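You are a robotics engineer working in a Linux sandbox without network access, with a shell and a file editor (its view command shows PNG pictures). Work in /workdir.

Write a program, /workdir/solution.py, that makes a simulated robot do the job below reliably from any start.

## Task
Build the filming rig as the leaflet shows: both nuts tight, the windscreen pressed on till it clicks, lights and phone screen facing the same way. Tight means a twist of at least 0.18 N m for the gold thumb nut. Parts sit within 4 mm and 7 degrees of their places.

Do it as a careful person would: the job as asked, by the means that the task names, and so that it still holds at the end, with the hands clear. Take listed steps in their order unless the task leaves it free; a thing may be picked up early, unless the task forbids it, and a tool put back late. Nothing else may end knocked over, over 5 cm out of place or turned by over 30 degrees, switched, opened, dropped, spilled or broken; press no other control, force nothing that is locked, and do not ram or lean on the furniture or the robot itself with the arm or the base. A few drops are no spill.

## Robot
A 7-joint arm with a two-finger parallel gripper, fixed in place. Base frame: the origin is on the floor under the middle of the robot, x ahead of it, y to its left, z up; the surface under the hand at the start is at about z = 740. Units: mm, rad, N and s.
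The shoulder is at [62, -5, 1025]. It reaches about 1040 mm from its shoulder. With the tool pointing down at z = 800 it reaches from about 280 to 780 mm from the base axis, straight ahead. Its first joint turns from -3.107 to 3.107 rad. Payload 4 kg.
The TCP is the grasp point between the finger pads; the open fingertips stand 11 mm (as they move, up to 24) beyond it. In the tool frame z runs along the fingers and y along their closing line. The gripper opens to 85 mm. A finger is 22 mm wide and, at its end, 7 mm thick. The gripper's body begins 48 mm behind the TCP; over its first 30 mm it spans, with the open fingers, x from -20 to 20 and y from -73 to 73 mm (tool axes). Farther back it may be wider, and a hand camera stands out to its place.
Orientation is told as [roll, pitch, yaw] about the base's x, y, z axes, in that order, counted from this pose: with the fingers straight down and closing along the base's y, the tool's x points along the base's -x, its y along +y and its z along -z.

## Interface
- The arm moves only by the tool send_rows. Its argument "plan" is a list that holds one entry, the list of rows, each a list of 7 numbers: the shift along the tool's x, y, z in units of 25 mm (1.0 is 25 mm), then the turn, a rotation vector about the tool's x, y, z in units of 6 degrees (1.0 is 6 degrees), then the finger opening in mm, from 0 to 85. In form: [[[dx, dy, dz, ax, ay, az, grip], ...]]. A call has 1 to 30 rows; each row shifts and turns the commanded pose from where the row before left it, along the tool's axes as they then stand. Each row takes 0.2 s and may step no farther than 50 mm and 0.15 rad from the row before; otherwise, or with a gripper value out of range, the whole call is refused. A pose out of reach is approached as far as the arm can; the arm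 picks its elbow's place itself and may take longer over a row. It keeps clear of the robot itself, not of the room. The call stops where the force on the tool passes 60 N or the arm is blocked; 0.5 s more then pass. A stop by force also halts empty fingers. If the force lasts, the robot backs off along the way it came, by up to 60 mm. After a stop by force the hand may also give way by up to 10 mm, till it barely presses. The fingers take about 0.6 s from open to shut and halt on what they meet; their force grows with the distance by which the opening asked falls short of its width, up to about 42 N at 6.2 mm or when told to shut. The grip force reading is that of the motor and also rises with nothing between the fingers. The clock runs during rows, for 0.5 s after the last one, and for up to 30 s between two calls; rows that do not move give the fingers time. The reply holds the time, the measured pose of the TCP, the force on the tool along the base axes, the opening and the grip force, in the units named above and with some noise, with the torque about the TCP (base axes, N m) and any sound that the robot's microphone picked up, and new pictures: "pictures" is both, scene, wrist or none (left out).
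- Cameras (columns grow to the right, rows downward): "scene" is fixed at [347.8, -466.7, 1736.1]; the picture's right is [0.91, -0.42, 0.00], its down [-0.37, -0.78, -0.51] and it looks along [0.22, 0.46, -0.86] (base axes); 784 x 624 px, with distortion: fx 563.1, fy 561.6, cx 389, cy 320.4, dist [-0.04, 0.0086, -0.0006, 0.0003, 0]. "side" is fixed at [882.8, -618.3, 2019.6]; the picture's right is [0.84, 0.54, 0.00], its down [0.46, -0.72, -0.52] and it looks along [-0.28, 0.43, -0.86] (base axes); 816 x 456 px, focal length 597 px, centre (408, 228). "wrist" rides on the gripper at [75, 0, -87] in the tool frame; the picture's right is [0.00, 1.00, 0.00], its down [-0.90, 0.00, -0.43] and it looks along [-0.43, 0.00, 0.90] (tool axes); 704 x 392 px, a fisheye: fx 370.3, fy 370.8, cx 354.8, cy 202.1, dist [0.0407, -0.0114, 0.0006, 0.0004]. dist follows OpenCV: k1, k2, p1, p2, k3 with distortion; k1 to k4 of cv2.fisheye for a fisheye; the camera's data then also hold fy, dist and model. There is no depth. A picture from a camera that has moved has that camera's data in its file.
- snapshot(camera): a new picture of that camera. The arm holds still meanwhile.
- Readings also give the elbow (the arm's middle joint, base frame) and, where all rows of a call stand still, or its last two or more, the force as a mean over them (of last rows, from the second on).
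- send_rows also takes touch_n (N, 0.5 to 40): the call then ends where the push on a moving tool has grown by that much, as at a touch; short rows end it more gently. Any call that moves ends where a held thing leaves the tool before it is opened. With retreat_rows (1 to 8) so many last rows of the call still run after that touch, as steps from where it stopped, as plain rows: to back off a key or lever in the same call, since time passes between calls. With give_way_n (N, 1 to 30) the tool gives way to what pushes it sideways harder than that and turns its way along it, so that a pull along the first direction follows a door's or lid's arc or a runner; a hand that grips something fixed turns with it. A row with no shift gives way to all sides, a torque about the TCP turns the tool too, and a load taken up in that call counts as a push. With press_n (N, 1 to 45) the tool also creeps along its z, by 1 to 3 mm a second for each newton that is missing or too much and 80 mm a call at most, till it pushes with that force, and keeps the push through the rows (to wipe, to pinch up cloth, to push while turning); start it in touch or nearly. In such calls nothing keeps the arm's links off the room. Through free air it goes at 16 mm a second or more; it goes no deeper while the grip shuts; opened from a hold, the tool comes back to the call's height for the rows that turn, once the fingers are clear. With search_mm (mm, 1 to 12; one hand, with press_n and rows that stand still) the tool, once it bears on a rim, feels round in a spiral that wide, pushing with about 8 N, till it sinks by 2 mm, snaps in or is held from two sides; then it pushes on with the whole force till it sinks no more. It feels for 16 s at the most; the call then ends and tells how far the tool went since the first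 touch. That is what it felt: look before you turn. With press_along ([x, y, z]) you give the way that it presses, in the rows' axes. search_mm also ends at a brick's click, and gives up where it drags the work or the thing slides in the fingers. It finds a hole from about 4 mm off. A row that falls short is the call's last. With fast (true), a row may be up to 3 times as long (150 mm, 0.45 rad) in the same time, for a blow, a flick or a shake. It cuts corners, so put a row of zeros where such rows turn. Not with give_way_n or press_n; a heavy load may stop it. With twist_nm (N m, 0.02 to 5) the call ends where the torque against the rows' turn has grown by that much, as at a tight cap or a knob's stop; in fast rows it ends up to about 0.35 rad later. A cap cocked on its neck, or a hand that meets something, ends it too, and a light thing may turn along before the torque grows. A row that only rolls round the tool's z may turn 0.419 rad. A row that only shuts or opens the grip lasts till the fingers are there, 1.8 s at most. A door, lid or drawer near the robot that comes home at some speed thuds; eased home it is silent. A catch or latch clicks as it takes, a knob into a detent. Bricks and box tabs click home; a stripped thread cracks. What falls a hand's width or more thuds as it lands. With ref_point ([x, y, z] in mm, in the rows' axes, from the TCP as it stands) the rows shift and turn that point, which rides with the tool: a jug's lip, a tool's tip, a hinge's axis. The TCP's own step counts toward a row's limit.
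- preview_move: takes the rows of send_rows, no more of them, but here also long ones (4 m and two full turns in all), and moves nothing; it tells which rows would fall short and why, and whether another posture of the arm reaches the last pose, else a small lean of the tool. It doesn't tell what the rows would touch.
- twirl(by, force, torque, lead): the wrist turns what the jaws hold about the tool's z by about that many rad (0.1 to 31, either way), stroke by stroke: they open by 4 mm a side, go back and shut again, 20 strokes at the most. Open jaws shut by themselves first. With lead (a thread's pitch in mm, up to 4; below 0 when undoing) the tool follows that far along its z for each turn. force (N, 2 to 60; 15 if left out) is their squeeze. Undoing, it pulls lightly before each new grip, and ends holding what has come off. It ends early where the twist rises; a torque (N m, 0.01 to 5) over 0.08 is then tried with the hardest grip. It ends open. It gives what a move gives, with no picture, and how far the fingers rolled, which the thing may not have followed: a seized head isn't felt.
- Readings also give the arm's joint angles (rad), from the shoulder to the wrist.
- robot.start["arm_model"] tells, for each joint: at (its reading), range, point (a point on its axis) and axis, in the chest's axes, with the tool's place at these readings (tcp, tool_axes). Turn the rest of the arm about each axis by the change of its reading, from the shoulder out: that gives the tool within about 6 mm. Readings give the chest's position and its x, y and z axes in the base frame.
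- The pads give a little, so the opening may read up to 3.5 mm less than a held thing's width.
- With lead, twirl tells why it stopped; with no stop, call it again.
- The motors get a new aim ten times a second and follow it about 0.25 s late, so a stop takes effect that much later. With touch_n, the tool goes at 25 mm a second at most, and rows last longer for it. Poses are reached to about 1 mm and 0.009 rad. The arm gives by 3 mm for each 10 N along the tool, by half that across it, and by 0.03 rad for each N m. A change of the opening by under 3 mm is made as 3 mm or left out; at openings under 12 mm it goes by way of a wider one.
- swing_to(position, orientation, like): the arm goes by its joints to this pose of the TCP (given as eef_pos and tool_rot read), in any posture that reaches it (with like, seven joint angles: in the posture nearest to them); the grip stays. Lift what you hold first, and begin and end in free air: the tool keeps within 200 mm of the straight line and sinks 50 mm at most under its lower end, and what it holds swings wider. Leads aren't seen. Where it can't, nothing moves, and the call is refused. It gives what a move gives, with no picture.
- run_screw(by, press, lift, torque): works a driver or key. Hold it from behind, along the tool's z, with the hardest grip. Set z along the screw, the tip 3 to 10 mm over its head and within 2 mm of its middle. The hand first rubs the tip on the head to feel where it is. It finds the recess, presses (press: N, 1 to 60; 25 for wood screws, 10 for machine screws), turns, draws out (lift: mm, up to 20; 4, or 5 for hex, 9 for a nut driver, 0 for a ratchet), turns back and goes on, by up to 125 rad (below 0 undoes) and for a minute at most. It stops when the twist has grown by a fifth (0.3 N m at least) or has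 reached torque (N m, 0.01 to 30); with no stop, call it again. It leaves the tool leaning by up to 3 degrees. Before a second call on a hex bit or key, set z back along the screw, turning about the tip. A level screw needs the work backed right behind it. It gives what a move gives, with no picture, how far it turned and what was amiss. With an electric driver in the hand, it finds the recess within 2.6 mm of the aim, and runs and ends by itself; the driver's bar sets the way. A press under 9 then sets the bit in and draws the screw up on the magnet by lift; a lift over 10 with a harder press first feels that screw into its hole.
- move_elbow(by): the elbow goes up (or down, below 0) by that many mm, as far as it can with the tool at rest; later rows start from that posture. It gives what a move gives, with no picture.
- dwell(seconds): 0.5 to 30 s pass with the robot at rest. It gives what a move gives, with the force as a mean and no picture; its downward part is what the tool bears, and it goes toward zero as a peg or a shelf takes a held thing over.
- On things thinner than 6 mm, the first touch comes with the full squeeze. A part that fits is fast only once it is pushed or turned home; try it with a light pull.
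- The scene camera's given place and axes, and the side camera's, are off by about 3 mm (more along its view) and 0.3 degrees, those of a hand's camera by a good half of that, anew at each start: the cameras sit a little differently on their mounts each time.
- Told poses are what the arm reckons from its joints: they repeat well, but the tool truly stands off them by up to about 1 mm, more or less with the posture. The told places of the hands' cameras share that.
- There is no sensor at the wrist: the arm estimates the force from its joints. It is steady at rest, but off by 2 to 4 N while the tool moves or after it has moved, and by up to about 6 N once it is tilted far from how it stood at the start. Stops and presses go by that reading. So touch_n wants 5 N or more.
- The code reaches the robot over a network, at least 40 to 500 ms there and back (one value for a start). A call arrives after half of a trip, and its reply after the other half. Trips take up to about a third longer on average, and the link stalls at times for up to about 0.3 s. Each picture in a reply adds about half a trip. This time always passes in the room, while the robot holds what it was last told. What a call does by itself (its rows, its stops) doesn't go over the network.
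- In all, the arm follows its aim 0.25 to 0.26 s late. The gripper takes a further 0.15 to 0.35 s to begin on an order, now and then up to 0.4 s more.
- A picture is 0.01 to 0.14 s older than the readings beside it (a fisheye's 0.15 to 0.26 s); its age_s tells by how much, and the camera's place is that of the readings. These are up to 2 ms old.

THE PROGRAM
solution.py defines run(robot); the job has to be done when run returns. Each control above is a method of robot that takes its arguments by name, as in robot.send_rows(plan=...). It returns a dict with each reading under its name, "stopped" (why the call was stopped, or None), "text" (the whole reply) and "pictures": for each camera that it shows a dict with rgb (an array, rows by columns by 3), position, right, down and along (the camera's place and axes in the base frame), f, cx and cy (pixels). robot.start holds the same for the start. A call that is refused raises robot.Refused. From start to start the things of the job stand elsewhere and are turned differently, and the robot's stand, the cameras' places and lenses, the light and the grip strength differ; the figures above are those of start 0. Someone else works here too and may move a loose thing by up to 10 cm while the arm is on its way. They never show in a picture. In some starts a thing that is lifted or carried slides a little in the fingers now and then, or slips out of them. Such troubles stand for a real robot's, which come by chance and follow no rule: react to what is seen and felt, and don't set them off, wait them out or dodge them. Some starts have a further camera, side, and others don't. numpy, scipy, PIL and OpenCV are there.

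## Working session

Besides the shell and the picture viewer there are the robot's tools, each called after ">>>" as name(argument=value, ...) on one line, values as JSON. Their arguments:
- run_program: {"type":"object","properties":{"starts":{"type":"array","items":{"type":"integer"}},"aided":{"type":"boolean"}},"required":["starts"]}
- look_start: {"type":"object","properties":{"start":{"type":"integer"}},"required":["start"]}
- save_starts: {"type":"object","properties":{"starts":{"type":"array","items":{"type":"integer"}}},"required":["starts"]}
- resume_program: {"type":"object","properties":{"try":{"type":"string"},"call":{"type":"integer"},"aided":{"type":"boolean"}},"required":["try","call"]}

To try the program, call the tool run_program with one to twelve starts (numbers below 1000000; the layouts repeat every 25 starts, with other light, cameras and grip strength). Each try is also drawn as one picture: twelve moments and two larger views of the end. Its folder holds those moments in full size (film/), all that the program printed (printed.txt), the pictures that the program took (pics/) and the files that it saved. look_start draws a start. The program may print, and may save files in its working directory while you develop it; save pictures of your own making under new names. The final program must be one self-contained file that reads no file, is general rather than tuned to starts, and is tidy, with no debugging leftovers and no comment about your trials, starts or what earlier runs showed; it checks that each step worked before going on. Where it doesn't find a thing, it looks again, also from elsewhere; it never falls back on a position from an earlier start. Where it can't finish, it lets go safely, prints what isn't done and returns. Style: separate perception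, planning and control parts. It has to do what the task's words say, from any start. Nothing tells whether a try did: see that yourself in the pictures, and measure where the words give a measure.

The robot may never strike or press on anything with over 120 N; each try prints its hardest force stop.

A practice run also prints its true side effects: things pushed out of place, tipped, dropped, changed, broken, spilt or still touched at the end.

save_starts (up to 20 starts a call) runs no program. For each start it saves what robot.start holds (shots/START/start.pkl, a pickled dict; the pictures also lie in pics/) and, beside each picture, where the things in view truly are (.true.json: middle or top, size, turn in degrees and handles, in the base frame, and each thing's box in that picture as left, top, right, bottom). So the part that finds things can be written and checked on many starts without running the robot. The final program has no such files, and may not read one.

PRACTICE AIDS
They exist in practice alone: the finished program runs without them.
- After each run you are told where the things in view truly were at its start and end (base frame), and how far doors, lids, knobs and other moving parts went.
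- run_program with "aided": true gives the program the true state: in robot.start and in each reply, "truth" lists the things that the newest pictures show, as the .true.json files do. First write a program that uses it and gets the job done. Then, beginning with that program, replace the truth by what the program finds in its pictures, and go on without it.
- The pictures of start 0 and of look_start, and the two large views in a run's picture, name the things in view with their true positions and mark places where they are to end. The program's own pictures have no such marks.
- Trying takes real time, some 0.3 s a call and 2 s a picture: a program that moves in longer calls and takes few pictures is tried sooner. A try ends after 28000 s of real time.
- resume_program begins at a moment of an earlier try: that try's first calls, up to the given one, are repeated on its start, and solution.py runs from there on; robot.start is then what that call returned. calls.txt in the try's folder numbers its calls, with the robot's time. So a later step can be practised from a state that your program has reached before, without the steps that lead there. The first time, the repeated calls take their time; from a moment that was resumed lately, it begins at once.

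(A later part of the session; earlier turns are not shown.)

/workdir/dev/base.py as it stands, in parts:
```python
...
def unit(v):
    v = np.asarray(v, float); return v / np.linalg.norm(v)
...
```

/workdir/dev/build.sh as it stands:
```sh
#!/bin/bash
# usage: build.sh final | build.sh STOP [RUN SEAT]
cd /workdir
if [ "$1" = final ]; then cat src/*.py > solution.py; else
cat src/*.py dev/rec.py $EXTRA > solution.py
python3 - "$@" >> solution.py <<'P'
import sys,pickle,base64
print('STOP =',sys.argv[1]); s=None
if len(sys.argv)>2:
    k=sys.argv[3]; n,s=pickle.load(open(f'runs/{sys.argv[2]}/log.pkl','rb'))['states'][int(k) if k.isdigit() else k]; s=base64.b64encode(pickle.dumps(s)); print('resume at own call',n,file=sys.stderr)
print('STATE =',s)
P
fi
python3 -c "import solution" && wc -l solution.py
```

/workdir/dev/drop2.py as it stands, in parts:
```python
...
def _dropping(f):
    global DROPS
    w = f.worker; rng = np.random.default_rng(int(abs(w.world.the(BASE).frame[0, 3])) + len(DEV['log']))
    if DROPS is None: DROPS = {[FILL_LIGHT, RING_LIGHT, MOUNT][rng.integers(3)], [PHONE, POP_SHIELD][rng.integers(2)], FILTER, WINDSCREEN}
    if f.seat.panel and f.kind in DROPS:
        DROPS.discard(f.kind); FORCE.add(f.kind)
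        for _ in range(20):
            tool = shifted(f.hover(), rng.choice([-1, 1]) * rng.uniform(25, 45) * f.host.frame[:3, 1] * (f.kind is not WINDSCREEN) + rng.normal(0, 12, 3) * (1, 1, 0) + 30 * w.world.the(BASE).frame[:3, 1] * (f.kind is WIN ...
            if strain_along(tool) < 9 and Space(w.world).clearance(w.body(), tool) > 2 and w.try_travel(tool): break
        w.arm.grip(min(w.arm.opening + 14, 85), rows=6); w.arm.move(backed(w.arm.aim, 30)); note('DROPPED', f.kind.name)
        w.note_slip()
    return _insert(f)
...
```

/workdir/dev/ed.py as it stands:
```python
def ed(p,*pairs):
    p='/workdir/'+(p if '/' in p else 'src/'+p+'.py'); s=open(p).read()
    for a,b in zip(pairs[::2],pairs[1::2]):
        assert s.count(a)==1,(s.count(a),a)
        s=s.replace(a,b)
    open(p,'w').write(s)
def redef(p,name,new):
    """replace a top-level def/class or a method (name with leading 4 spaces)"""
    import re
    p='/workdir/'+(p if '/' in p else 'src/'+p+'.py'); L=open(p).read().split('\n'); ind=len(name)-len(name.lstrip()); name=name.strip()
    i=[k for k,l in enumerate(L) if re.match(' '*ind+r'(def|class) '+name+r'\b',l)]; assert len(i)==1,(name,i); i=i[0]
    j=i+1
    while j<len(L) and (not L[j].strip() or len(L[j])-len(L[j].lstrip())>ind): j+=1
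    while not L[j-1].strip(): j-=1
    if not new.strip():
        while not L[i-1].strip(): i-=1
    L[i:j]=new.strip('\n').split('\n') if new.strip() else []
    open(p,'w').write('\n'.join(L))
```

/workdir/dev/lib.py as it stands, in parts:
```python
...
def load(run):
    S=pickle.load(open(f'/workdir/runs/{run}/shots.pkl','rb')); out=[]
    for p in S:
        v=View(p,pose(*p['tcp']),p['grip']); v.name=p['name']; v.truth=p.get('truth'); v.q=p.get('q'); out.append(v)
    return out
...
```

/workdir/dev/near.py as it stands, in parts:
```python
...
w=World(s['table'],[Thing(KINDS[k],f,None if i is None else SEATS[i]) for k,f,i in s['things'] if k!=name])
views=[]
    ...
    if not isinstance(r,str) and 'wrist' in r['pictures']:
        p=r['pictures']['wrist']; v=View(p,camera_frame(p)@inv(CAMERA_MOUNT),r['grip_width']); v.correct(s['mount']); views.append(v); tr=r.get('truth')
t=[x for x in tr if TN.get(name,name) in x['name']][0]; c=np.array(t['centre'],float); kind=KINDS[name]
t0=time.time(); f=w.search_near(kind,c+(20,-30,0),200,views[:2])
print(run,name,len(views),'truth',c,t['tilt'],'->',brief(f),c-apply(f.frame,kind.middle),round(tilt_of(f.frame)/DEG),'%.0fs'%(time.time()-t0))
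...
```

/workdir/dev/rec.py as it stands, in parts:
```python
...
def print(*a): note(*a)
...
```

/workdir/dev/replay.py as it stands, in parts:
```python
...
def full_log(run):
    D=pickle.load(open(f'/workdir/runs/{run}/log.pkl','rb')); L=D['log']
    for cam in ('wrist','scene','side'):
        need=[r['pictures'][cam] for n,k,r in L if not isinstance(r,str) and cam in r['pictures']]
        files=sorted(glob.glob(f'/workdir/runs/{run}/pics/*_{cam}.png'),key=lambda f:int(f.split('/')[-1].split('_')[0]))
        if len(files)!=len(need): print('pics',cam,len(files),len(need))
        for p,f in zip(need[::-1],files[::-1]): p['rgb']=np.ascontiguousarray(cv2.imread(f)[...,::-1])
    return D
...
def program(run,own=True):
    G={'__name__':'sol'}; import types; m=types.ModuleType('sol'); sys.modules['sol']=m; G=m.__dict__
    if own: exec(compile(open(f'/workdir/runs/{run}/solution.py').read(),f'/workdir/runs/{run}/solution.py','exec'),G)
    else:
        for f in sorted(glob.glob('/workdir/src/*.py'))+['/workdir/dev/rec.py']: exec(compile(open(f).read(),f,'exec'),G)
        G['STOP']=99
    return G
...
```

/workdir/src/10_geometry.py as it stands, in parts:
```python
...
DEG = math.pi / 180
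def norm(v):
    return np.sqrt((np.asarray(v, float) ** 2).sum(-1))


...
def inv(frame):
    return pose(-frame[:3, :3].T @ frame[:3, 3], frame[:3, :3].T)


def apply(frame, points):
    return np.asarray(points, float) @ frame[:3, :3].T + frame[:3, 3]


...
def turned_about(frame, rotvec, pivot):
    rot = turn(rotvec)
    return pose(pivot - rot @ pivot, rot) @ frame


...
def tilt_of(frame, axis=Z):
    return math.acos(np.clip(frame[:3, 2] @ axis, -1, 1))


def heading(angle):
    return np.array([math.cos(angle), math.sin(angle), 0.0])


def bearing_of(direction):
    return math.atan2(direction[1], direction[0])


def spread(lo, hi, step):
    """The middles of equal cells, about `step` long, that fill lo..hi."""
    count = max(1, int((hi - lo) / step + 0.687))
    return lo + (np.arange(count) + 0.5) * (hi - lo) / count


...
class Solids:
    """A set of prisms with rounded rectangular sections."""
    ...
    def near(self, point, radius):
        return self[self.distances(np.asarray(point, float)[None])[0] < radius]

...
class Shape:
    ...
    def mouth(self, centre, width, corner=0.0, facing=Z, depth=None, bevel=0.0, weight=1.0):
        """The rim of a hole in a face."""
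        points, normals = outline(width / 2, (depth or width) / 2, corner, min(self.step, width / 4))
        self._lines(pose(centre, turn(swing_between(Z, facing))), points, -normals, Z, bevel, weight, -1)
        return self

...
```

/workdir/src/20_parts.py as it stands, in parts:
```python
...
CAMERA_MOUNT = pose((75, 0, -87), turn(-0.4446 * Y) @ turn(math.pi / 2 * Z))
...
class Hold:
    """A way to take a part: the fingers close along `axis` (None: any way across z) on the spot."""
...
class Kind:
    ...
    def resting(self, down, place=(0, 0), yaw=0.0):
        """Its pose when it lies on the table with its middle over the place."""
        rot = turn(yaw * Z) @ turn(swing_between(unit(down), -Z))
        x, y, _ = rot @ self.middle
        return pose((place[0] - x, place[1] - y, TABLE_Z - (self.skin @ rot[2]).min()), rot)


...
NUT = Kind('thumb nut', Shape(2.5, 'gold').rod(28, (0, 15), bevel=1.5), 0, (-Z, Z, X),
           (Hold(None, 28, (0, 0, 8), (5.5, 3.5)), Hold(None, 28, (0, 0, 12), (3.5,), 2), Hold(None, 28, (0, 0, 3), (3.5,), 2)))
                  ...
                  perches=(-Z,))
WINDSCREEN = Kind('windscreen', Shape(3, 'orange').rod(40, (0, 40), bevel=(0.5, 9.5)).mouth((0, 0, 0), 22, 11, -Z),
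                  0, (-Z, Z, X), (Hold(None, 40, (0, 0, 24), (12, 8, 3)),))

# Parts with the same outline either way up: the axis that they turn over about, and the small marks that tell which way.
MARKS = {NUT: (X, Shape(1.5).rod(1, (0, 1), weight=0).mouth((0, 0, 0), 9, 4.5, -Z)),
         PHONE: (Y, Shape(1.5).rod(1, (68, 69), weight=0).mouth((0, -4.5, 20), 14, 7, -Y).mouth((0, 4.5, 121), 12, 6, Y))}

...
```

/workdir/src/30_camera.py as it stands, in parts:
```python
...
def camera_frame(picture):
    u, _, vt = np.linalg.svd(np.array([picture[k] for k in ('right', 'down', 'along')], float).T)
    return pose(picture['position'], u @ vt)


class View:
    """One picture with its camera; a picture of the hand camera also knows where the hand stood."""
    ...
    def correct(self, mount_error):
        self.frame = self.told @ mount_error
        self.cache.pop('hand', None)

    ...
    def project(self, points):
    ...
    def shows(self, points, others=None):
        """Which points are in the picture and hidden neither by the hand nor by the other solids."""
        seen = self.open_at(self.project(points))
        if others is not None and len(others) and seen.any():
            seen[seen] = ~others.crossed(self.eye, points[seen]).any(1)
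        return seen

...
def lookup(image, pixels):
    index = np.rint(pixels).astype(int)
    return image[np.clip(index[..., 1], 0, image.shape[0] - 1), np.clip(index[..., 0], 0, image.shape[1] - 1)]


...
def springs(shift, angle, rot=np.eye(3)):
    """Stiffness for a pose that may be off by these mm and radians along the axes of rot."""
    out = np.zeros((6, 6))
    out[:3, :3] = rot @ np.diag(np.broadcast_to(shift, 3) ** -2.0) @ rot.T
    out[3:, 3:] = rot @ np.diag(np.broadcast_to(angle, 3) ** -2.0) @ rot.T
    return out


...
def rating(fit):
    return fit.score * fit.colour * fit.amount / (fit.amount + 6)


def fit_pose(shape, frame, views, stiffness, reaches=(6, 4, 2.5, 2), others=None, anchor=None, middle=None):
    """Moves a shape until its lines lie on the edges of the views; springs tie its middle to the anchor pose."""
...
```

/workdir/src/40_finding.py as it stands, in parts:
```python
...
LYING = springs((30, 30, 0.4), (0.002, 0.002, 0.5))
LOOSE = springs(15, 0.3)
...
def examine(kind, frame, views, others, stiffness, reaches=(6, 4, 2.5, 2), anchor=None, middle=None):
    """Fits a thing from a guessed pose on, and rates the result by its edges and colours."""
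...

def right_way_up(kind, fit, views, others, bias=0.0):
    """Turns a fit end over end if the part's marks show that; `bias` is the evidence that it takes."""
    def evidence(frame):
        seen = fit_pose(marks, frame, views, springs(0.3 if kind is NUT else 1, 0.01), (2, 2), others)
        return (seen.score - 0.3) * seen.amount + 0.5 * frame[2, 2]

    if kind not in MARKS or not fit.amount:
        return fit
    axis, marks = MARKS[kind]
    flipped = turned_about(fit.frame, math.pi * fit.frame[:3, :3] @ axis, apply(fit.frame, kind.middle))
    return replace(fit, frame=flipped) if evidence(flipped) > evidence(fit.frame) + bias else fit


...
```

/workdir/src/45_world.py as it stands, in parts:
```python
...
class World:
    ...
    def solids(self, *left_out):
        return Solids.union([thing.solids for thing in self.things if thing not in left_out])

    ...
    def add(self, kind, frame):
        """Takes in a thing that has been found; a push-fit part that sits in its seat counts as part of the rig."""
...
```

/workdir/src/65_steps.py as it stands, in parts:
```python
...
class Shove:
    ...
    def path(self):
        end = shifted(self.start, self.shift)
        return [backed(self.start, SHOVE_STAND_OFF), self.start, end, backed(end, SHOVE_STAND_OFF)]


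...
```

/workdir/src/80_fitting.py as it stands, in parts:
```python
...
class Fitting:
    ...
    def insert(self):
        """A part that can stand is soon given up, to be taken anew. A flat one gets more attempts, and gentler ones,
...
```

```bash
cd /workdir; export OMP_NUM_THREADS=1 OPENBLAS_NUM_THREADS=1; cat > /tmp/n4.py <<'P'
import sys; sys.argv=['x','043_start283','616','662','windscreen']
src=open('/workdir/dev/near.py').read().split('t0=time.time(); f=')[0].replace("views.append(v);","views.append(v); v.tr=[x for x in r['truth'] if 'windscreen' in x['name']];"); exec(src)
ims=[]
for v in views:
    if v.tr:
        px=v.project(np.array([v.tr[0]['centre']],float))[0].astype(int); im=np.pad(v.rgb,((80,80),(80,80),(0,0)))[px[1]:px[1]+160,px[0]:px[0]+160]
        ims.append(cv2.resize(im[::-1,::-1,::-1],(240,240))); print(v.tr[0])
cv2.imwrite('/workdir/tmp/v.png',np.hstack(ims[:6]))
pickle.dump((views[:4],w),open('/tmp/ws.pkl','wb')) if 0 else None
c=np.array(views[0].tr[0]['centre'],float)
for vs in (views[:2],views[2:3],views[2:4]):
  for st in (LYING,LOOSE):
    out=[]
    for yaw in spread(0,2*math.pi,math.pi/8):
        f=examine(kind,kind.resting(X,c[:2],yaw),vs,w.solids(),st); out.append((round(rating(f),2),round(bearing_of(f.frame[:3,2])/DEG),round(tilt_of(f.frame)/DEG)))
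    print(sorted(set(out))[::-1][:7])
P
python3 /tmp/n4.py | cut -c1-200
```

```text
{'name': 'orange windscreen', 'centre': [564.0, 149.0, 761.0], 'size': [40.0, 40.0, 40.0], 'yaw': 128.0, 'tilt': 102, 'foot_top_z': [729.0, 792.0]}
{'name': 'orange windscreen', 'centre': [564.0, 149.0, 761.0], 'size': [40.0, 40.0, 40.0], 'yaw': 128.0, 'tilt': 102, 'foot_top_z': [729.0, 792.0]}
{'name': 'orange windscreen', 'centre': [564.0, 149.0, 761.0], 'size': [40.0, 40.0, 40.0], 'yaw': 128.0, 'tilt': 102, 'foot_top_z': [729.0, 792.0]}
{'name': 'orange windscreen', 'centre': [564.0, 149.0, 761.0], 'size': [40.0, 40.0, 40.0], 'yaw': 128.0, 'tilt': 102, 'foot_top_z': [729.0, 792.0]}
{'name': 'orange windscreen', 'centre': [564.0, 147.0, 760.0], 'size': [40.0, 40.0, 40.0], 'yaw': 131.0, 'tilt': 101, 'foot_top_z': [728.0, 791.0]}
{'name': 'orange windscreen', 'centre': [620.0, 16.0, 1011.0], 'size': [40.0, 40.0, 40.0], 'yaw': 129.0, 'tilt': 169, 'foot_top_z': [986.0, 1036.0]}
{'name': 'orange windscreen', 'centre': [478.0, 141.0, 984.0], 'size': [40.0, 40.0, 40.0], 'yaw': 75.0, 'tilt': 132, 'foot_top_z': [950.0, 1018.0]}
{'name': 'orange windscreen', 'centre': [407.0, -40.0, 958.0], 'size': [40.0, 40.0, 40.0], 'yaw': 67.0, 'tilt': 162, 'foot_top_z': [930.0, 985.0]}
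{'name': 'orange windscreen', 'centre': [619.0, 11.0, 1018.0], 'size': [40.0, 40.0, 40.0], 'yaw': 128.0, 'tilt': 175, 'foot_top_z': [996.0, 1040.0]}
{'name': 'orange windscreen', 'centre': [337.0, -396.0, 1146.0], 'size': [40.0, 40.0, 40.0], 'yaw': 41.0, 'tilt': 127, 'foot_top_z': [1113.0, 1180.0]}
{'name': 'orange windscreen', 'centre': [554.0, 37.0, 977.0], 'size': [40.0, 40.0, 40.0], 'yaw': 128.0, 'tilt': 179, 'foot_top_z': [956.0, 997.0]}
{'name': 'orange windscreen', 'centre': [337.0, -395.0, 1146.0], 'size': [40.0, 40.0, 40.0], 'yaw': 41.0, 'tilt': 127, 'foot_top_z': [1112.0, 1180.0]}
{'name': 'orange windscreen', 'centre': [554.0, 37.0, 976.0], 'size': [40.0, 40.0, 40.0], 'yaw': 128.0, 'tilt': 179, 'foot_top_z': [955.0, 996.0]}
[(np.float64(0.57), 50, 90), (np.float64(0.57), 49, 90), (np.float64(0.5), 53, 90), (np.float64(0.46), -130, 90), (np.float64(0.46), -132, 90), (np.float64(0.3), -44, 90), (np.float64(0.3), -45, 90)]
[(np.float64(0.68), -131, 100), (np.float64(0.61), 50, 85), (np.float64(0.41), 46, 100), (np.float64(0.39), -40, 95), (np.float64(0.34), -41, 94), (np.float64(0.32), 140, 92), (np.float64(0.29), -107,
[(np.float64(0.39), 55, 90), (np.float64(0.37), 56, 90), (np.float64(0.32), 43, 90), (np.float64(0.32), -127, 90), (np.float64(0.26), -42, 90), (np.float64(0.26), -140, 90), (np.float64(0.24), -42, 90
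[(np.float64(0.71), 47, 74), (np.float64(0.71), 46, 73), (np.float64(0.46), -128, 95), (np.float64(0.43), 56, 90), (np.float64(0.38), -35, 98), (np.float64(0.34), -21, 110), (np.float64(0.3), -136, 87
[(np.float64(0.27), 48, 90), (np.float64(0.26), 42, 90), (np.float64(0.19), -124, 90), (np.float64(0.17), 25, 90), (np.float64(0.17), -108, 90), (np.float64(0.16), -41, 90), (np.float64(0.16), -143, 9
[(np.float64(0.67), 49, 77), (np.float64(0.28), 37, 79), (np.float64(0.26), -123, 88), (np.float64(0.22), -109, 88), (np.float64(0.19), 143, 81), (np.float64(0.18), -145, 88), (np.float64(0.17), -39, 
```

View /workdir/tmp/v.png

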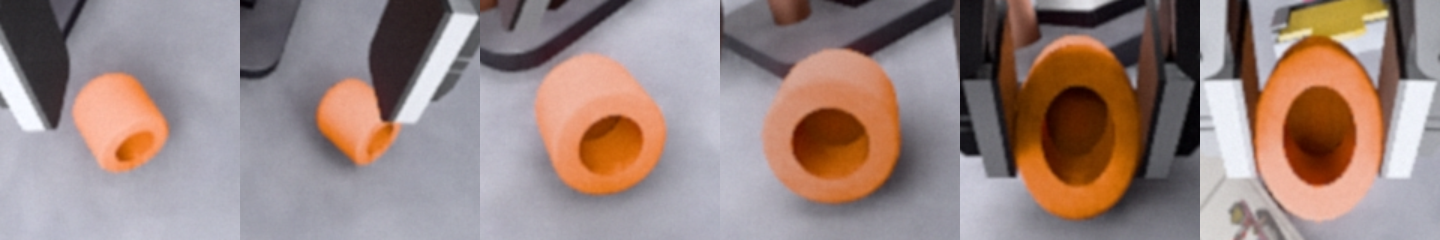

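```bash
cd /workdir; export OMP_NUM_THREADS=1 OPENBLAS_NUM_THREADS=1; python3 - <<'P'
import sys; sys.path.insert(0,'/workdir/dev')
from ed import *
ed('20_parts',"(Hold(None, 40, (0, 0, 24), (12, 8, 3)),))","(Hold(None, 40, (0, 0, 24), (12, 8, 3)),), perches=(X + 0.22 * Z,))")
P
sed -n 1,110p src/30_camera.py; cat > /tmp/n5.py <<'P'
import sys,glob; sys.path.insert(0,'/workdir/dev')
from replay import *
G=program('043_start283',own=False); globals().update({k:v for k,v in G.items() if k not in('run','print')})
for f in sorted(glob.glob('/workdir/runs/0[2-4]*/log.pkl')):
    try: L=pickle.load(open(f,'rb'))['log']
    except Exception: continue
    s=set()
    for i,e in enumerate(L):
        if e and not isinstance(e[2],str):
            for t in e[2].get('truth') or []:
                if 'windscreen' in t['name'] and t['centre'][2]<763 and t['tilt']>3: s.add(t['tilt'])
    if s: print(f[14:26],sorted(s))
P
python3 /tmp/n5.py
```

```text
# =====================================================================================
# Perception: pictures, and fitting the shapes' lines to their edges
# =====================================================================================

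# Hue and its leeway in degrees, range of saturation, range of brightness against the table's.
COLOURS = {
    'pink': (342, 18, (0.08, 0.9), (0, 9)), 'blue': (217, 16, (0.25, 2), (0, 9)), 'red': (3, 11, (0.35, 2), (0, 9)),
    'yellow': (50, 14, (0.3, 2), (0, 9)), 'orange': (23, 12, (0.42, 2), (0, 9)), 'wood': (33, 12, (0.13, 0.9), (0, 9)),
    'purple': (270, 25, (0.15, 2), (0.3, 9)), 'copper': (16, 18, (0.1, 2), (0, 9)), 'gold': (46, 13, (0.13, 2), (0, 9)),
    'white': (0, 999, (-1, 0.15), (0.9, 9)), 'paper': (0, 999, (-1, 0.2), (1.05, 9)),
    'grey': (0, 999, (-1, 0.25), (-1, 9)), 'dark': (0, 999, (-1, 2), (-1, 0.7)), 'dusk': (0, 999, (-1, 0.35), (-1, 0.9)),
    'any': (0, 999, (-1, 2), (-1, 9)),
}


def camera_frame(picture):
    u, _, vt = np.linalg.svd(np.array([picture[k] for k in ('right', 'down', 'along')], float).T)
    return pose(picture['position'], u @ vt)


class View:
    """One picture with its camera; a picture of the hand camera also knows where the hand stood."""

    def __init__(self, picture, tool=None, opening=None, load=None):
        self.rgb = np.ascontiguousarray(picture['rgb'], np.uint8)
        self.told = camera_frame(picture)
        self.frame = self.told
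        self.focal = np.array([picture['f'], picture.get('fy', picture['f'])], float)
        self.middle = np.array([picture['cx'], picture['cy']], float) - PIXEL_MIDDLE
        self.dist = np.array(picture.get('dist', np.zeros(5)), float)
        self.fisheye = picture.get('model') == 'fisheye'
        self.size = np.array(self.rgb.shape[1::-1])
        self.tool, self.opening, self.load = tool, opening, load or Solids()
        self.cache = {}

    @property
    def eye(self):
        return self.frame[:3, 3]

    def correct(self, mount_error):
        self.frame = self.told @ mount_error
        self.cache.pop('hand', None)

    def set_load(self, solids):
        self.load = solids
        self.cache.pop('hand', None)

    def from_hand(self, squash=1.0):
        """The same picture with the tool frame as its world, in which the load is narrower by this factor."""
        view = copy.copy(self)
        view.frame, view.tool = inv(self.tool) @ self.frame, np.eye(4)
        view.cache = {'hand': view.silhouette(finger_shape(self.opening).solids, 1)}
        view.focal = self.focal * (squash, 1)
        return view

    def project(self, points):
        q = (np.asarray(points, float) - self.eye) @ self.frame[:3, :3]
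        k = self.dist
        if self.fisheye:
            radius = np.maximum(np.hypot(q[..., 0], q[..., 1]), 1e-9)
            angle = np.minimum(np.arctan2(radius, q[..., 2]), 1.5)
            s = angle ** 2
            flat = q[..., :2] * (angle * (1 + s * (k[0] + s * (k[1] + s * (k[2] + s * k[3])))) / radius)[..., None]
        else:
            flat = np.clip(q[..., :2] / np.maximum(q[..., 2:], 1e-3), -2, 2)
            x, y = flat[..., 0], flat[..., 1]
            s = x * x + y * y
            gain = 1 + s * (k[0] + s * (k[1] + s * k[4]))
            flat = np.stack([x * gain + 2 * k[2] * x * y + k[3] * (s + 2 * x * x),
                             y * gain + k[2] * (s + 2 * y * y) + 2 * k[3] * x * y], -1)
        return flat * self.focal + self.middle

    def rays(self, pixels):
        flat = ((np.asarray(pixels, float) - self.middle) / self.focal).reshape(-1, 1, 2)
        undistort = cv2.fisheye.undistortPoints if self.fisheye else cv2.undistortPoints
        flat = undistort(flat, np.eye(3), self.dist).reshape(-1, 2)
        return unit(np.column_stack([flat, np.ones(len(flat))])) @ self.frame[:3, :3].T

    def on_level(self, pixels, z):
        rays = self.rays(pixels)
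        return self.eye + rays * ((z - self.eye[2]) / np.minimum(rays[:, 2:], -1e-3))

    def inside(self, pixels, border=3):
        return ((pixels >= border) & (pixels <= self.size - 1 - border)).all(-1)

    def flow(self, points):
        """The points' pixels, and the pixels' derivatives (n x 2 x 3) by the points."""
        pixels = self.project(points[:, None] + np.vstack([np.zeros(3), 0.01 * np.eye(3)]))
        return pixels[:, 0], (pixels[:, 1:] - pixels[:, :1]).transpose(0, 2, 1) / 0.01

    def open_at(self, pixels):
        """Which pixels are in the picture and not covered by the hand."""
        return self.inside(pixels) & (lookup(self.hand_mask(), pixels) == 0)

    def shows(self, points, others=None):
        """Which points are in the picture and hidden neither by the hand nor by the other solids."""
        seen = self.open_at(self.project(points))
        if others is not None and len(others) and seen.any():
            seen[seen] = ~others.crossed(self.eye, points[seen]).any(1)
        return seen

    def silhouette(self, solids, grow=0):
        mask = np.zeros(self.rgb.shape[:2], np.uint8)
        signs = np.array(list(itertools.product((-1, 0, 1), repeat=3)))
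        for centre, rot, half, corner in zip(solids.centre, solids.rot, solids.half, solids.corner):
            cut = 0.6 * corner
            points = np.vstack([signs * (half - cut * X), signs * (half - cut * Y)]) @ rot.T + centre
            points = points[(points - self.eye) @ self.frame[:3, 2] > 5]
            if len(points) > 2:
022_start125 [90]
043_start283 [90, 101, 102]
```

```bash
cd /workdir; export OMP_NUM_THREADS=1 OPENBLAS_NUM_THREADS=1; cat > /tmp/n4.py <<'P'
import sys; sys.argv=['x','043_start283','577','760','windscreen']
src=open('/workdir/dev/near.py').read().split('t0=time.time(); f=')[0].replace("views.append(v);","views.append(v); v.tr=[x for x in r['truth'] if 'windscreen' in x['name']];").replace("t=[x for x in tr if TN.get(name,name) in x['name']][0]; c=np.array(t['centre'],float);",""); exec(src.replace('\n kind','\nkind'))
V=[v for v in views if v.tr and v.tr[0]['centre'][2]<763 and norm(v.eye-v.tr[0]['centre'])<420 and v.opening>35]
for v in V:
    c=np.array(v.tr[0]['centre'],float); out=[]
    for d in (X,X+0.22*Z):
      for yaw in spread(0,2*math.pi,math.pi/8):
        f=examine(kind,kind.resting(d,c[:2],yaw),[v],w.solids(),LYING); out.append((round(float(rating(f)),2),round(bearing_of(f.frame[:3,2])/DEG),round(tilt_of(f.frame)/DEG)))
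    out=sorted(out)[::-1]; other=[o for o in out if abs((o[1]-out[0][1]+180)%360-180)>120]
    print(v.tr[0]['yaw'],v.tr[0]['tilt'],round(norm(v.eye-c)),out[0],other[:1])
P
python3 /tmp/n4.py | cut -c1-200
```

```text
143.0 90 272 (0.66, -126, 90) [(0.54, 54, 90)]
143.0 90 376 (0.65, -127, 90) [(0.41, 53, 90)]
128.0 102 295 (0.57, -131, 102) [(0.56, 48, 90)]
128.0 102 341 (0.5, 52, 90) [(0.46, -133, 102)]
128.0 102 204 (0.45, -132, 102) [(0.39, 55, 90)]
128.0 102 176 (0.32, -127, 102) [(0.31, 42, 90)]
78.0 90 315 (0.66, -12, 90) [(0.52, 171, 90)]
78.0 90 271 (0.32, -12, 90) [(0.27, 168, 90)]
78.0 90 414 (0.65, -12, 90) [(0.39, 169, 90)]
78.0 90 217 (0.59, -11, 90) [(0.27, 168, 90)]
78.0 90 169 (0.55, -12, 90) [(0.26, 168, 90)]
```

```bash
cd /workdir; export OMP_NUM_THREADS=1 OPENBLAS_NUM_THREADS=1; grep -n "def lookup" -A6 src/*.py; cat > /tmp/e4.py <<'P'
import sys; sys.path.insert(0,'/workdir/dev')
from ed import *
redef('40_finding','right_way_up','''
def hollowness(frame, views, others):
    """The evidence that a windscreen at this frame has its opening where it should be: there it is darker than round it."""
    circle = np.array([heading(a) for a in spread(0, 2 * math.pi, 0.4)])
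    inner, outer, total = apply(frame, 7 * circle), apply(frame, 14 * circle), 0.0
    for view in views:
        facing = unit(frame[:3, 3] - view.eye) @ frame[:3, 2]
        if facing > 0.3 and view.shows(outer, others).mean() > 0.8:
            dark, light = (np.median(lookup(view.rgb[..., 1], view.project(points))) + 1.0 for points in (inner, outer))
            total += 100 * facing * (0.88 - dark / light)
    return total


def right_way_up(kind, fit, views, others, bias=0.0):
    """Turns a fit end over end if the part's marks show that; `bias` is the evidence that it takes."""
    def evidence(frame):
        if kind is WINDSCREEN:
            return hollowness(frame, views, others)
        seen = fit_pose(marks, frame, views, springs(0.3 if kind is NUT else 1, 0.01), (2, 2), others)
        return (seen.score - 0.3) * seen.amount + 0.5 * frame[2, 2]

    if kind not in MARKS or not fit.amount:
        return fit
    axis, marks = MARKS[kind]
    flipped = turned_about(fit.frame, math.pi * fit.frame[:3, :3] @ axis, apply(fit.frame, kind.middle))
    return replace(fit, frame=flipped) if evidence(flipped) > evidence(fit.frame) + bias else fit
''')
ed('20_parts',"# Parts with the same outline either way up:","# Parts with about the same outline either way up:",
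".mouth((0, 4.5, 121), 12, 6, Y))}",".mouth((0, 4.5, 121), 12, 6, Y)),\n         WINDSCREEN: (X, None)}")
P
python3 /tmp/e4.py; cat >> /tmp/n4.py <<'P'
    r=[]
    for o in (out[0],other[0]):
        fr=examine(kind,kind.resting(X if o[2]==90 else X+0.22*Z,c[:2],0),[v],w.solids(),LYING).frame
        fr=kind.resting(X if o[2]==90 else X+0.22*Z,c[:2],0); fr=kind.resting(X if o[2]==90 else X+0.22*Z,c[:2],o[1]*DEG-bearing_of(fr[:3,2])); fr=examine(kind,fr,[v],w.solids(),LYING).frame
        fl=turned_about(fr,math.pi*fr[:3,0],apply(fr,kind.middle)); r.append((o[1],round(hollowness(fr,[v],w.solids())),round(hollowness(fl,[v],w.solids()))))
    print('     ',r)
P
python3 /tmp/n4.py | cut -c1-200
cat > /tmp/n6.py <<'P'
import sys,glob; sys.path.insert(0,'/workdir/dev')
from replay import *
G=program('043_start283',own=False); globals().update({k:v for k,v in G.items() if k not in('run','print')})
for run in sorted(f.split('/')[-2] for f in glob.glob('/workdir/runs/0[34][38]_*/log.pkl')):
    D=pickle.load(open(f'/workdir/runs/{run}/log.pkl','rb'))
    if not D['states'] or D['state0']: continue
    D=full_log(run); n,s=min(D['states'].values(),key=lambda v:v[0]); out=[]
    fr=[f for k,f,i in s['things'] if k=='windscreen']
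    if not fr: continue
    fr=fr[0]; fl=turned_about(fr,math.pi*fr[:3,0],apply(fr,WINDSCREEN.middle))
    for k,o,r in D['log'][:22]:
        if not isinstance(r,str) and 'wrist' in r['pictures']:
            p=r['pictures']['wrist']; v=View(p,camera_frame(p)@inv(CAMERA_MOUNT),r['grip_width']); v.correct(s['mount']); h=hollowness(fl,[v],Solids())
            if h: out.append(round(h))
    print(run,round(tilt_of(fr)/DEG),out)
P
python3 /tmp/n6.py 2>&1 | grep -v "^pics"
```

```text
src/30_camera.py:173:def lookup(image, pixels):
src/30_camera.py-174-    index = np.rint(pixels).astype(int)
src/30_camera.py-175-    return image[np.clip(index[..., 1], 0, image.shape[0] - 1), np.clip(index[..., 0], 0, image.shape[1] - 1)]
src/30_camera.py-176-
src/30_camera.py-177-
src/30_camera.py-178-@dataclass
src/30_camera.py-179-class Matches:
143.0 90 272 (0.66, -126, 90) [(0.54, 54, 90)]
      [(-126, 0, 0), (54, 0, 0)]
143.0 90 376 (0.65, -127, 90) [(0.41, 53, 90)]
      [(-127, 0, 0), (53, 0, 0)]
128.0 102 295 (0.57, -131, 102) [(0.56, 48, 90)]
      [(-131, 8, 0), (48, 0, -1)]
128.0 102 341 (0.5, 52, 90) [(0.46, -133, 102)]
      [(52, 0, 0), (-133, 0, 0)]
128.0 102 204 (0.45, -132, 102) [(0.39, 55, 90)]
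      [(-132, 24, 0), (55, 0, -2)]
128.0 102 176 (0.32, -127, 102) [(0.31, 42, 90)]
      [(-127, 48, 0), (42, 0, 8)]
78.0 90 315 (0.66, -12, 90) [(0.52, 171, 90)]
      [(-12, 0, 0), (171, 0, 0)]
78.0 90 271 (0.32, -12, 90) [(0.27, 168, 90)]
      [(-12, 0, 0), (168, 0, 0)]
78.0 90 414 (0.65, -12, 90) [(0.39, 169, 90)]
      [(-12, 0, 0), (169, 0, 0)]
78.0 90 217 (0.59, -11, 90) [(0.27, 168, 90)]
      [(-11, 0, 0), (168, 0, 0)]
78.0 90 169 (0.55, -12, 90) [(0.26, 168, 90)]
      [(-12, 0, 1), (168, 0, 0)]
Traceback (most recent call last):
  File "/tmp/n6.py", line 13, in <module>
    p=r['pictures']['wrist']; v=View(p,camera_frame(p)@inv(CAMERA_MOUNT),r['grip_width']); v.correct(s['mount']); h=hollowness(fl,[v],Solids())
                                ~~~~^^^^^^^^^^^^^^^^^^^^^^^^^^^^^^^^^^^^^^^^^^^^^^^^^^^^^
  File "/workdir/src/30_camera.py", line 26, in __init__
    self.rgb = np.ascontiguousarray(picture['rgb'], np.uint8)
                                    ~~~~~~~^^^^^^^
KeyError: 'rgb'
```

```bash
cd /workdir; export OMP_NUM_THREADS=1 OPENBLAS_NUM_THREADS=1; python3 - <<'P'
import sys; sys.path.insert(0,'/workdir/dev')
from ed import *
redef('40_finding','hollowness','')
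ed('40_finding',"""        if kind is WINDSCREEN:
            return hollowness(frame, views, others)
""","")
ed('20_parts',"# Parts with about the same outline either way up:","# Parts with the same outline either way up:",
".mouth((0, 4.5, 121), 12, 6, Y)),\n         WINDSCREEN: (X, None)}",".mouth((0, 4.5, 121), 12, 6, Y))}")
P
diff <(cat tmp/src_v33/40_finding.py) src/40_finding.py; cat src/60_grasps.py; grep -E "take|Setback|enter|home|DROPPED|SHOVE|FORCED|PARK|lay down|NEAR ring" runs/043_start281/notes.txt | sed -n 20,75p | cut -c1-130
```

```text
202a203,204
>     if fits and kind in (RING_LIGHT, PHONE):
>         fits.append(examine(kind, max(fits, key=rating).frame @ HALF_TURN, plane.views, others, stiffness, (3, 2)))

# =====================================================================================
# Planning: how to take a part and bring it to its place
# =====================================================================================

STAND_OFF, LIFT, HOVER = 50.0, 28.0, 18.0


@dataclass
class Grasp:
    hand: np.ndarray       # the tool's pose in the part's frame
    width: float
    opening: float         # of the fingers on the way in
    lean: float            # the part rolls by this angle as the fingers shut
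    cost: float

    @property
    def release(self):
        return min(self.width + 8, WIDEST)

    def tool_at(self, kind, frame):
        """The tool's pose to take a part that lies at this frame."""
        tool = frame @ self.hand
        if not self.lean:
            return tool
        rolled = turned_about(frame, self.lean * tool[:3, 0], apply(frame, kind.middle))
        sunk = apply(frame, kind.skin)[:, 2].min() - apply(rolled, kind.skin)[:, 2].min()
        return shifted(rolled, sunk * Z) @ self.hand


@dataclass
class Target:
    frame: np.ndarray      # the part's pose at the end
    seat: Seat = None      # without one, the part is only set on the table, to be taken anew
    cost: float = 0.0      # of all that remains to be done with it

    @property
    def drop(self):
        """The length of the last, straight way down."""
        return HOVER + (self.seat.entry if self.seat else 5)

    @property
    def steepest(self):
        """How far the hand may tilt: a nut is turned from above, and what cannot stand may need a level hand."""
        if not self.seat:
            return 62 * DEG
        return (3 if self.seat.kind is NUT else 62 if self.seat.kind.stands else 92) * DEG


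@dataclass
class Transfer:
    grasp: Grasp
    target: Target
    cost: float


def backed(tool, distance):
    return shifted(tool, -distance * tool[:3, 2])


def grasp_choices(thing):
    """All ways to take a thing from above; each is a list of grasps that differ in depth and opening."""
    rot = thing.frame[:3, :3]
    level = math.atan2(-rot[2, 0], rot[2, 1])
    for hold in thing.kind.holds:
        axes = [heading(level + a * DEG) for a in range(0, 180, 15)] if hold.axis is None else [hold.axis]
        leans = (0,) if hold.axis is None or is_stored(thing) else (0, 6 * DEG, -6 * DEG, 12 * DEG, -12 * DEG)
        openings = sorted({min(hold.width + extra, WIDEST) for extra in (16, 8)}, reverse=True)
        for axis, angle in itertools.product(axes, np.arange(-180, 180, 7.5) * DEG):
            approach = turn(angle * axis) @ (-Z if abs(axis[2]) < 0.5 else X)
            if abs(rot[2] @ axis) > 0.66 or rot[2] @ approach > -0.45:
                continue
            for side, lean in itertools.product((1, -1), leans):
                hand = pose(hold.spot, np.array([np.cross(side * axis, approach), side * axis, approach]).T)
                slant = rot[2] @ hand[:3, 0]
                if hold.cornered and tilt_of(thing.frame) > 1 and abs(slant) > 0.06:
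                    hand = shifted(hand, math.copysign(11, slant) * hand[:3, 0])
                cost = hold.cost + 0.8 * math.acos(min(-rot[2] @ approach, 1)) ** 2 + (1 + 8 * abs(lean)) * (lean != 0)
                cost += 8 * max(abs(rot[2] @ axis) - 0.33, 0)
                cost += 3 * sum(angle_between(hand, failed) < 0.35 for failed in thing.failed)
                yield [Grasp(backed(hand, tip_reach(hold.width) - depth), hold.width, opening, lean,
                             cost + 0.15 * i + 0.3 * j)
                       for j, opening in enumerate(openings) for i, depth in enumerate(hold.depths)]


def crowding(clearance):
    return 2.0 * max(0.0, 1 - clearance / 10) ** 2 if clearance >= 0 else math.inf


def room_cost(space, grasp, opening, tool):
    """The cost of coming in or leaving with the fingers this far open, and of having them shut there."""
    shut, wide = hand_body(round(grasp.width)), hand_body(round(opening))
    if space.clearance(shut, tool, ample=0) < 0 or space.clearance(wide, tool, ample=0) < 0:
        return math.inf
    return crowding(space.clearance(wide, *(backed(tool, d) for d in (8, 20, 35, STAND_OFF)), ample=10))


def lift_cost(space, kind, grasp, tool, lift):
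    """The cost of getting away with the load: straight up, or out from under something."""
    laden = laden_body(grasp.width, kind, inv(grasp.hand))
    lifted, need = shifted(tool, lift * Z), 1 if space.caution == 1 else -1.5
    if space.clearance(hand_body(round(grasp.width)), shifted(tool, lift / 2 * Z), ample=0) < 0:
        return math.inf
    for cost, way in ((0, Z), (1, unit(tool[:3, 2] * (-1, -1, 0)))):
        if space.clearance(laden, *(shifted(lifted, d * way) for d in range(0, 100, 18)), enough=need, ample=1) >= need:
            return cost
    return math.inf


def reaching_cost(grasp, target, bound=math.inf):
    """The target's own cost and that of the arm's posture there; infinite if it passes the bound."""
    tool = target.frame @ grasp.hand
    tilt = tilt_of(tool, -Z)
    cost = target.cost + 1.6 * tilt ** 2
    if tilt > target.steepest or cost >= bound:
        return math.inf
    return cost + strain_along(shifted(tool, target.drop * Z), tool, backed(tool, STAND_OFF))


def placing_cost(space, kind, grasp, target):
    tool = target.frame @ grasp.hand
    cost = room_cost(space, grasp, grasp.release, tool)
    return cost if cost < math.inf and lift_cost(space, kind, grasp, tool, target.drop) == 0 else math.inf


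def best_target(space, kind, grasp, targets):
    """Where a part that is already held can go most easily; None if to none of the targets.
    It is set down by touch, so it may sit a little deeper in the fingers than was planned."""
    best, bound = None, math.inf
    for cost, target in sorted(((reaching_cost(grasp, t), t) for t in targets), key=lambda pair: pair[0]):
        short = replace(target, frame=shifted(target.frame, (2 if target.seat else 4.5) * Z))
        cost += placing_cost(space, kind, grasp, short) if cost < bound else 0
        if cost < bound:
            best, bound = target, cost
    return best


def still_fits(space, grasp, target):
    """Whether a part that has slid in the fingers can go into its seat all the same."""
    tool, off = shifted(target.frame @ grasp.hand, 3 * Z), grasp.hand[:3, 3]
    if target.seat.kind is NUT and (norm(off[:2]) > 1.5 or off[2] - tip_reach(grasp.width) > 10):
        return False
    room = space.clearance(hand_body(round(grasp.release)), *(backed(tool, d) for d in (0, 25, STAND_OFF)), enough=-1)
    return reaching_cost(grasp, target) < math.inf and room >= -1


class TransferPlanner:
    """Finds the grasp that suits both where a thing lies and where it is to go."""

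    def __init__(self, world, thing):
        self.thing, self.kind = thing, thing.kind
        self.space = Space(world, thing)
        self.picks, self.pick_costs = [], {}
        for grasps in grasp_choices(thing):
            tool = grasps[0].tool_at(thing.kind, thing.frame)
            strain = strain_along(backed(tool, STAND_OFF), tool, shifted(tool, LIFT * Z))
            if strain < math.inf:
                self.picks.append((grasps[0].cost + 0.5 * strain, tool, grasps))
        self.picks.sort(key=lambda pick: pick[0])

    def pick_cost(self, grasp):
        if id(grasp) not in self.pick_costs:
            tool = grasp.tool_at(self.kind, self.thing.frame)
            cost = room_cost(self.space, grasp, grasp.opening, tool)
            if cost < math.inf:
                fingers = apply(grasp.hand, hand_body(round(grasp.opening)).points)
                fingers = fingers[(np.abs(fingers - self.kind.middle) < self.kind.size / 2 + 2).all(1)]
                fits = self.kind.shape.solids.distances(fingers).min(initial=1) >= 1
                cost += lift_cost(self.space, self.kind, grasp, tool, LIFT) if fits else math.inf
            self.pick_costs[id(grasp)] = cost
        return self.pick_costs[id(grasp)]

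    def can_take(self, bound=math.inf):
        return any(cost + self.pick_cost(grasp) < bound for cost, _, grasps in self.picks if cost < bound for grasp in grasps)

    def best(self, targets, bound=math.inf):
        """The cheapest transfer to one of the targets, if there is one that costs less than the bound."""
        best, slack = None, 0.1
        for base_cost, pick_tool, grasps in self.picks if targets else []:
            if base_cost + min(target.cost for target in targets) + slack >= bound:
                break
            places = []
            for target in targets:
                cost = base_cost + 0.05 * angle_between(pick_tool, target.frame @ grasps[0].hand)
                places.append((cost + reaching_cost(grasps[0], target, bound - slack - cost), target))
            for (cost, target), grasp in itertools.product(sorted(places, key=lambda p: p[0]), grasps):
                cost += grasp.cost - grasps[0].cost
                if cost + slack < bound and cost + self.pick_cost(grasp) < bound:
                    cost += self.pick_cost(grasp) + placing_cost(self.space, self.kind, grasp, target)
                    if cost < bound:
                        best, bound = Transfer(grasp, target, cost), cost
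                    slack += 0.03 * (best is not None)
        return best
[253]   home False 1.14
[266] take phone cradle cost 0.05 w 77 tilt 15 up-tilt 15
[283]   enter True ((0, 0),) [True, False] short -0.38 [ 0.01 -0.13]
[287]   home True -0.48
[290] take ring light cost 0.05 w 18.4 tilt 14 up-tilt 15
[306] DROPPED ring light
[306] Setback: the ring light slipped out of the fingers.
[311]   NEAR ring light 0.69(0.82/0.85/449) [ -39.2   134.11 -198.68] tilt 90  T[ 0.4 -0.9  2. ] t90
[311] FORCED ring light takeable False True
[311] SHOVE ring light top [55.79  4.9   0.  ] 25
[316]   NEAR ring light 0.51(0.78/0.68/146) [-21.42  22.24   0.8 ] tilt 90  T[ 21.8 -23.1   1.2] t90
[316] SHOVE ring light top [55.54  7.18  0.  ] 25
[320]   NEAR ring light 0.55(0.78/0.73/178) [4.06 4.02 0.12] tilt 90  T[ 17.8 -27.2   1.1] t90
[320] SHOVE ring light behind [55.51 -7.39  0.  ] 25
[335]   NEAR ring light 0.50(0.76/0.67/482) [ 26.45 -24.55  -0.26] tilt 90  T[-0.1 -1.   2.2] t90
[335] SHOVE ring light top [45.99 31.95  0.  ] 45
[352]   NEAR ring light 0.49(0.78/0.64/504) [43.32 23.81 -0.31] tilt 90  T[ 0.5 -0.3  2. ] t90
[352] take ring light cost 5.0 w 22 tilt 9 up-tilt 98
[362] lay down
[383] take ring light cost 3.79 w 22 tilt 45 up-tilt 45
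[389]   NEAR ring light 0.36(0.51/0.72/237) [-31.13  46.4   -0.1 ] tilt 90  T[-17.8 -17.9   1.7] t90
[389] take ring light cost 3.79 w 22 tilt 45 up-tilt 45
[395]   NEAR ring light 0.30(0.47/0.66/280) [-14.33 -18.03  -0.08] tilt 90  T[-3.4  0.1  1.8] t90
[395] Setback: the ring light is not where it should be.
[401]   NEAR ring light 0.64(0.76/0.85/454) [-18.94 -17.68  -0.05] tilt 90  T[ 1.2 -0.2  1.8] t90
[401] take ring light cost 3.8 w 22 tilt 45 up-tilt 45
[426]   enter False ((0, 0),) [False, False] short 19.03 [ 0.07 -0.69]
[432] Setback: the ring light sits badly in the fingers.
[439]   enter True ((0, 0),) [False, False] short 2.33 [-0.12 -0.53]
[467] Setback: no way was found to take the ring light.
[489] Setback: no way was found to take the ring light.
```

```bash
cd /workdir; export OMP_NUM_THREADS=1 OPENBLAS_NUM_THREADS=1; cp -r src tmp/src_v34; sed 's/FORCE.add(f.kind)/None/' dev/drop2.py > dev/drop3.py; EXTRA=dev/drop3.py dev/build.sh 99
```

```text
3258 solution.py
```

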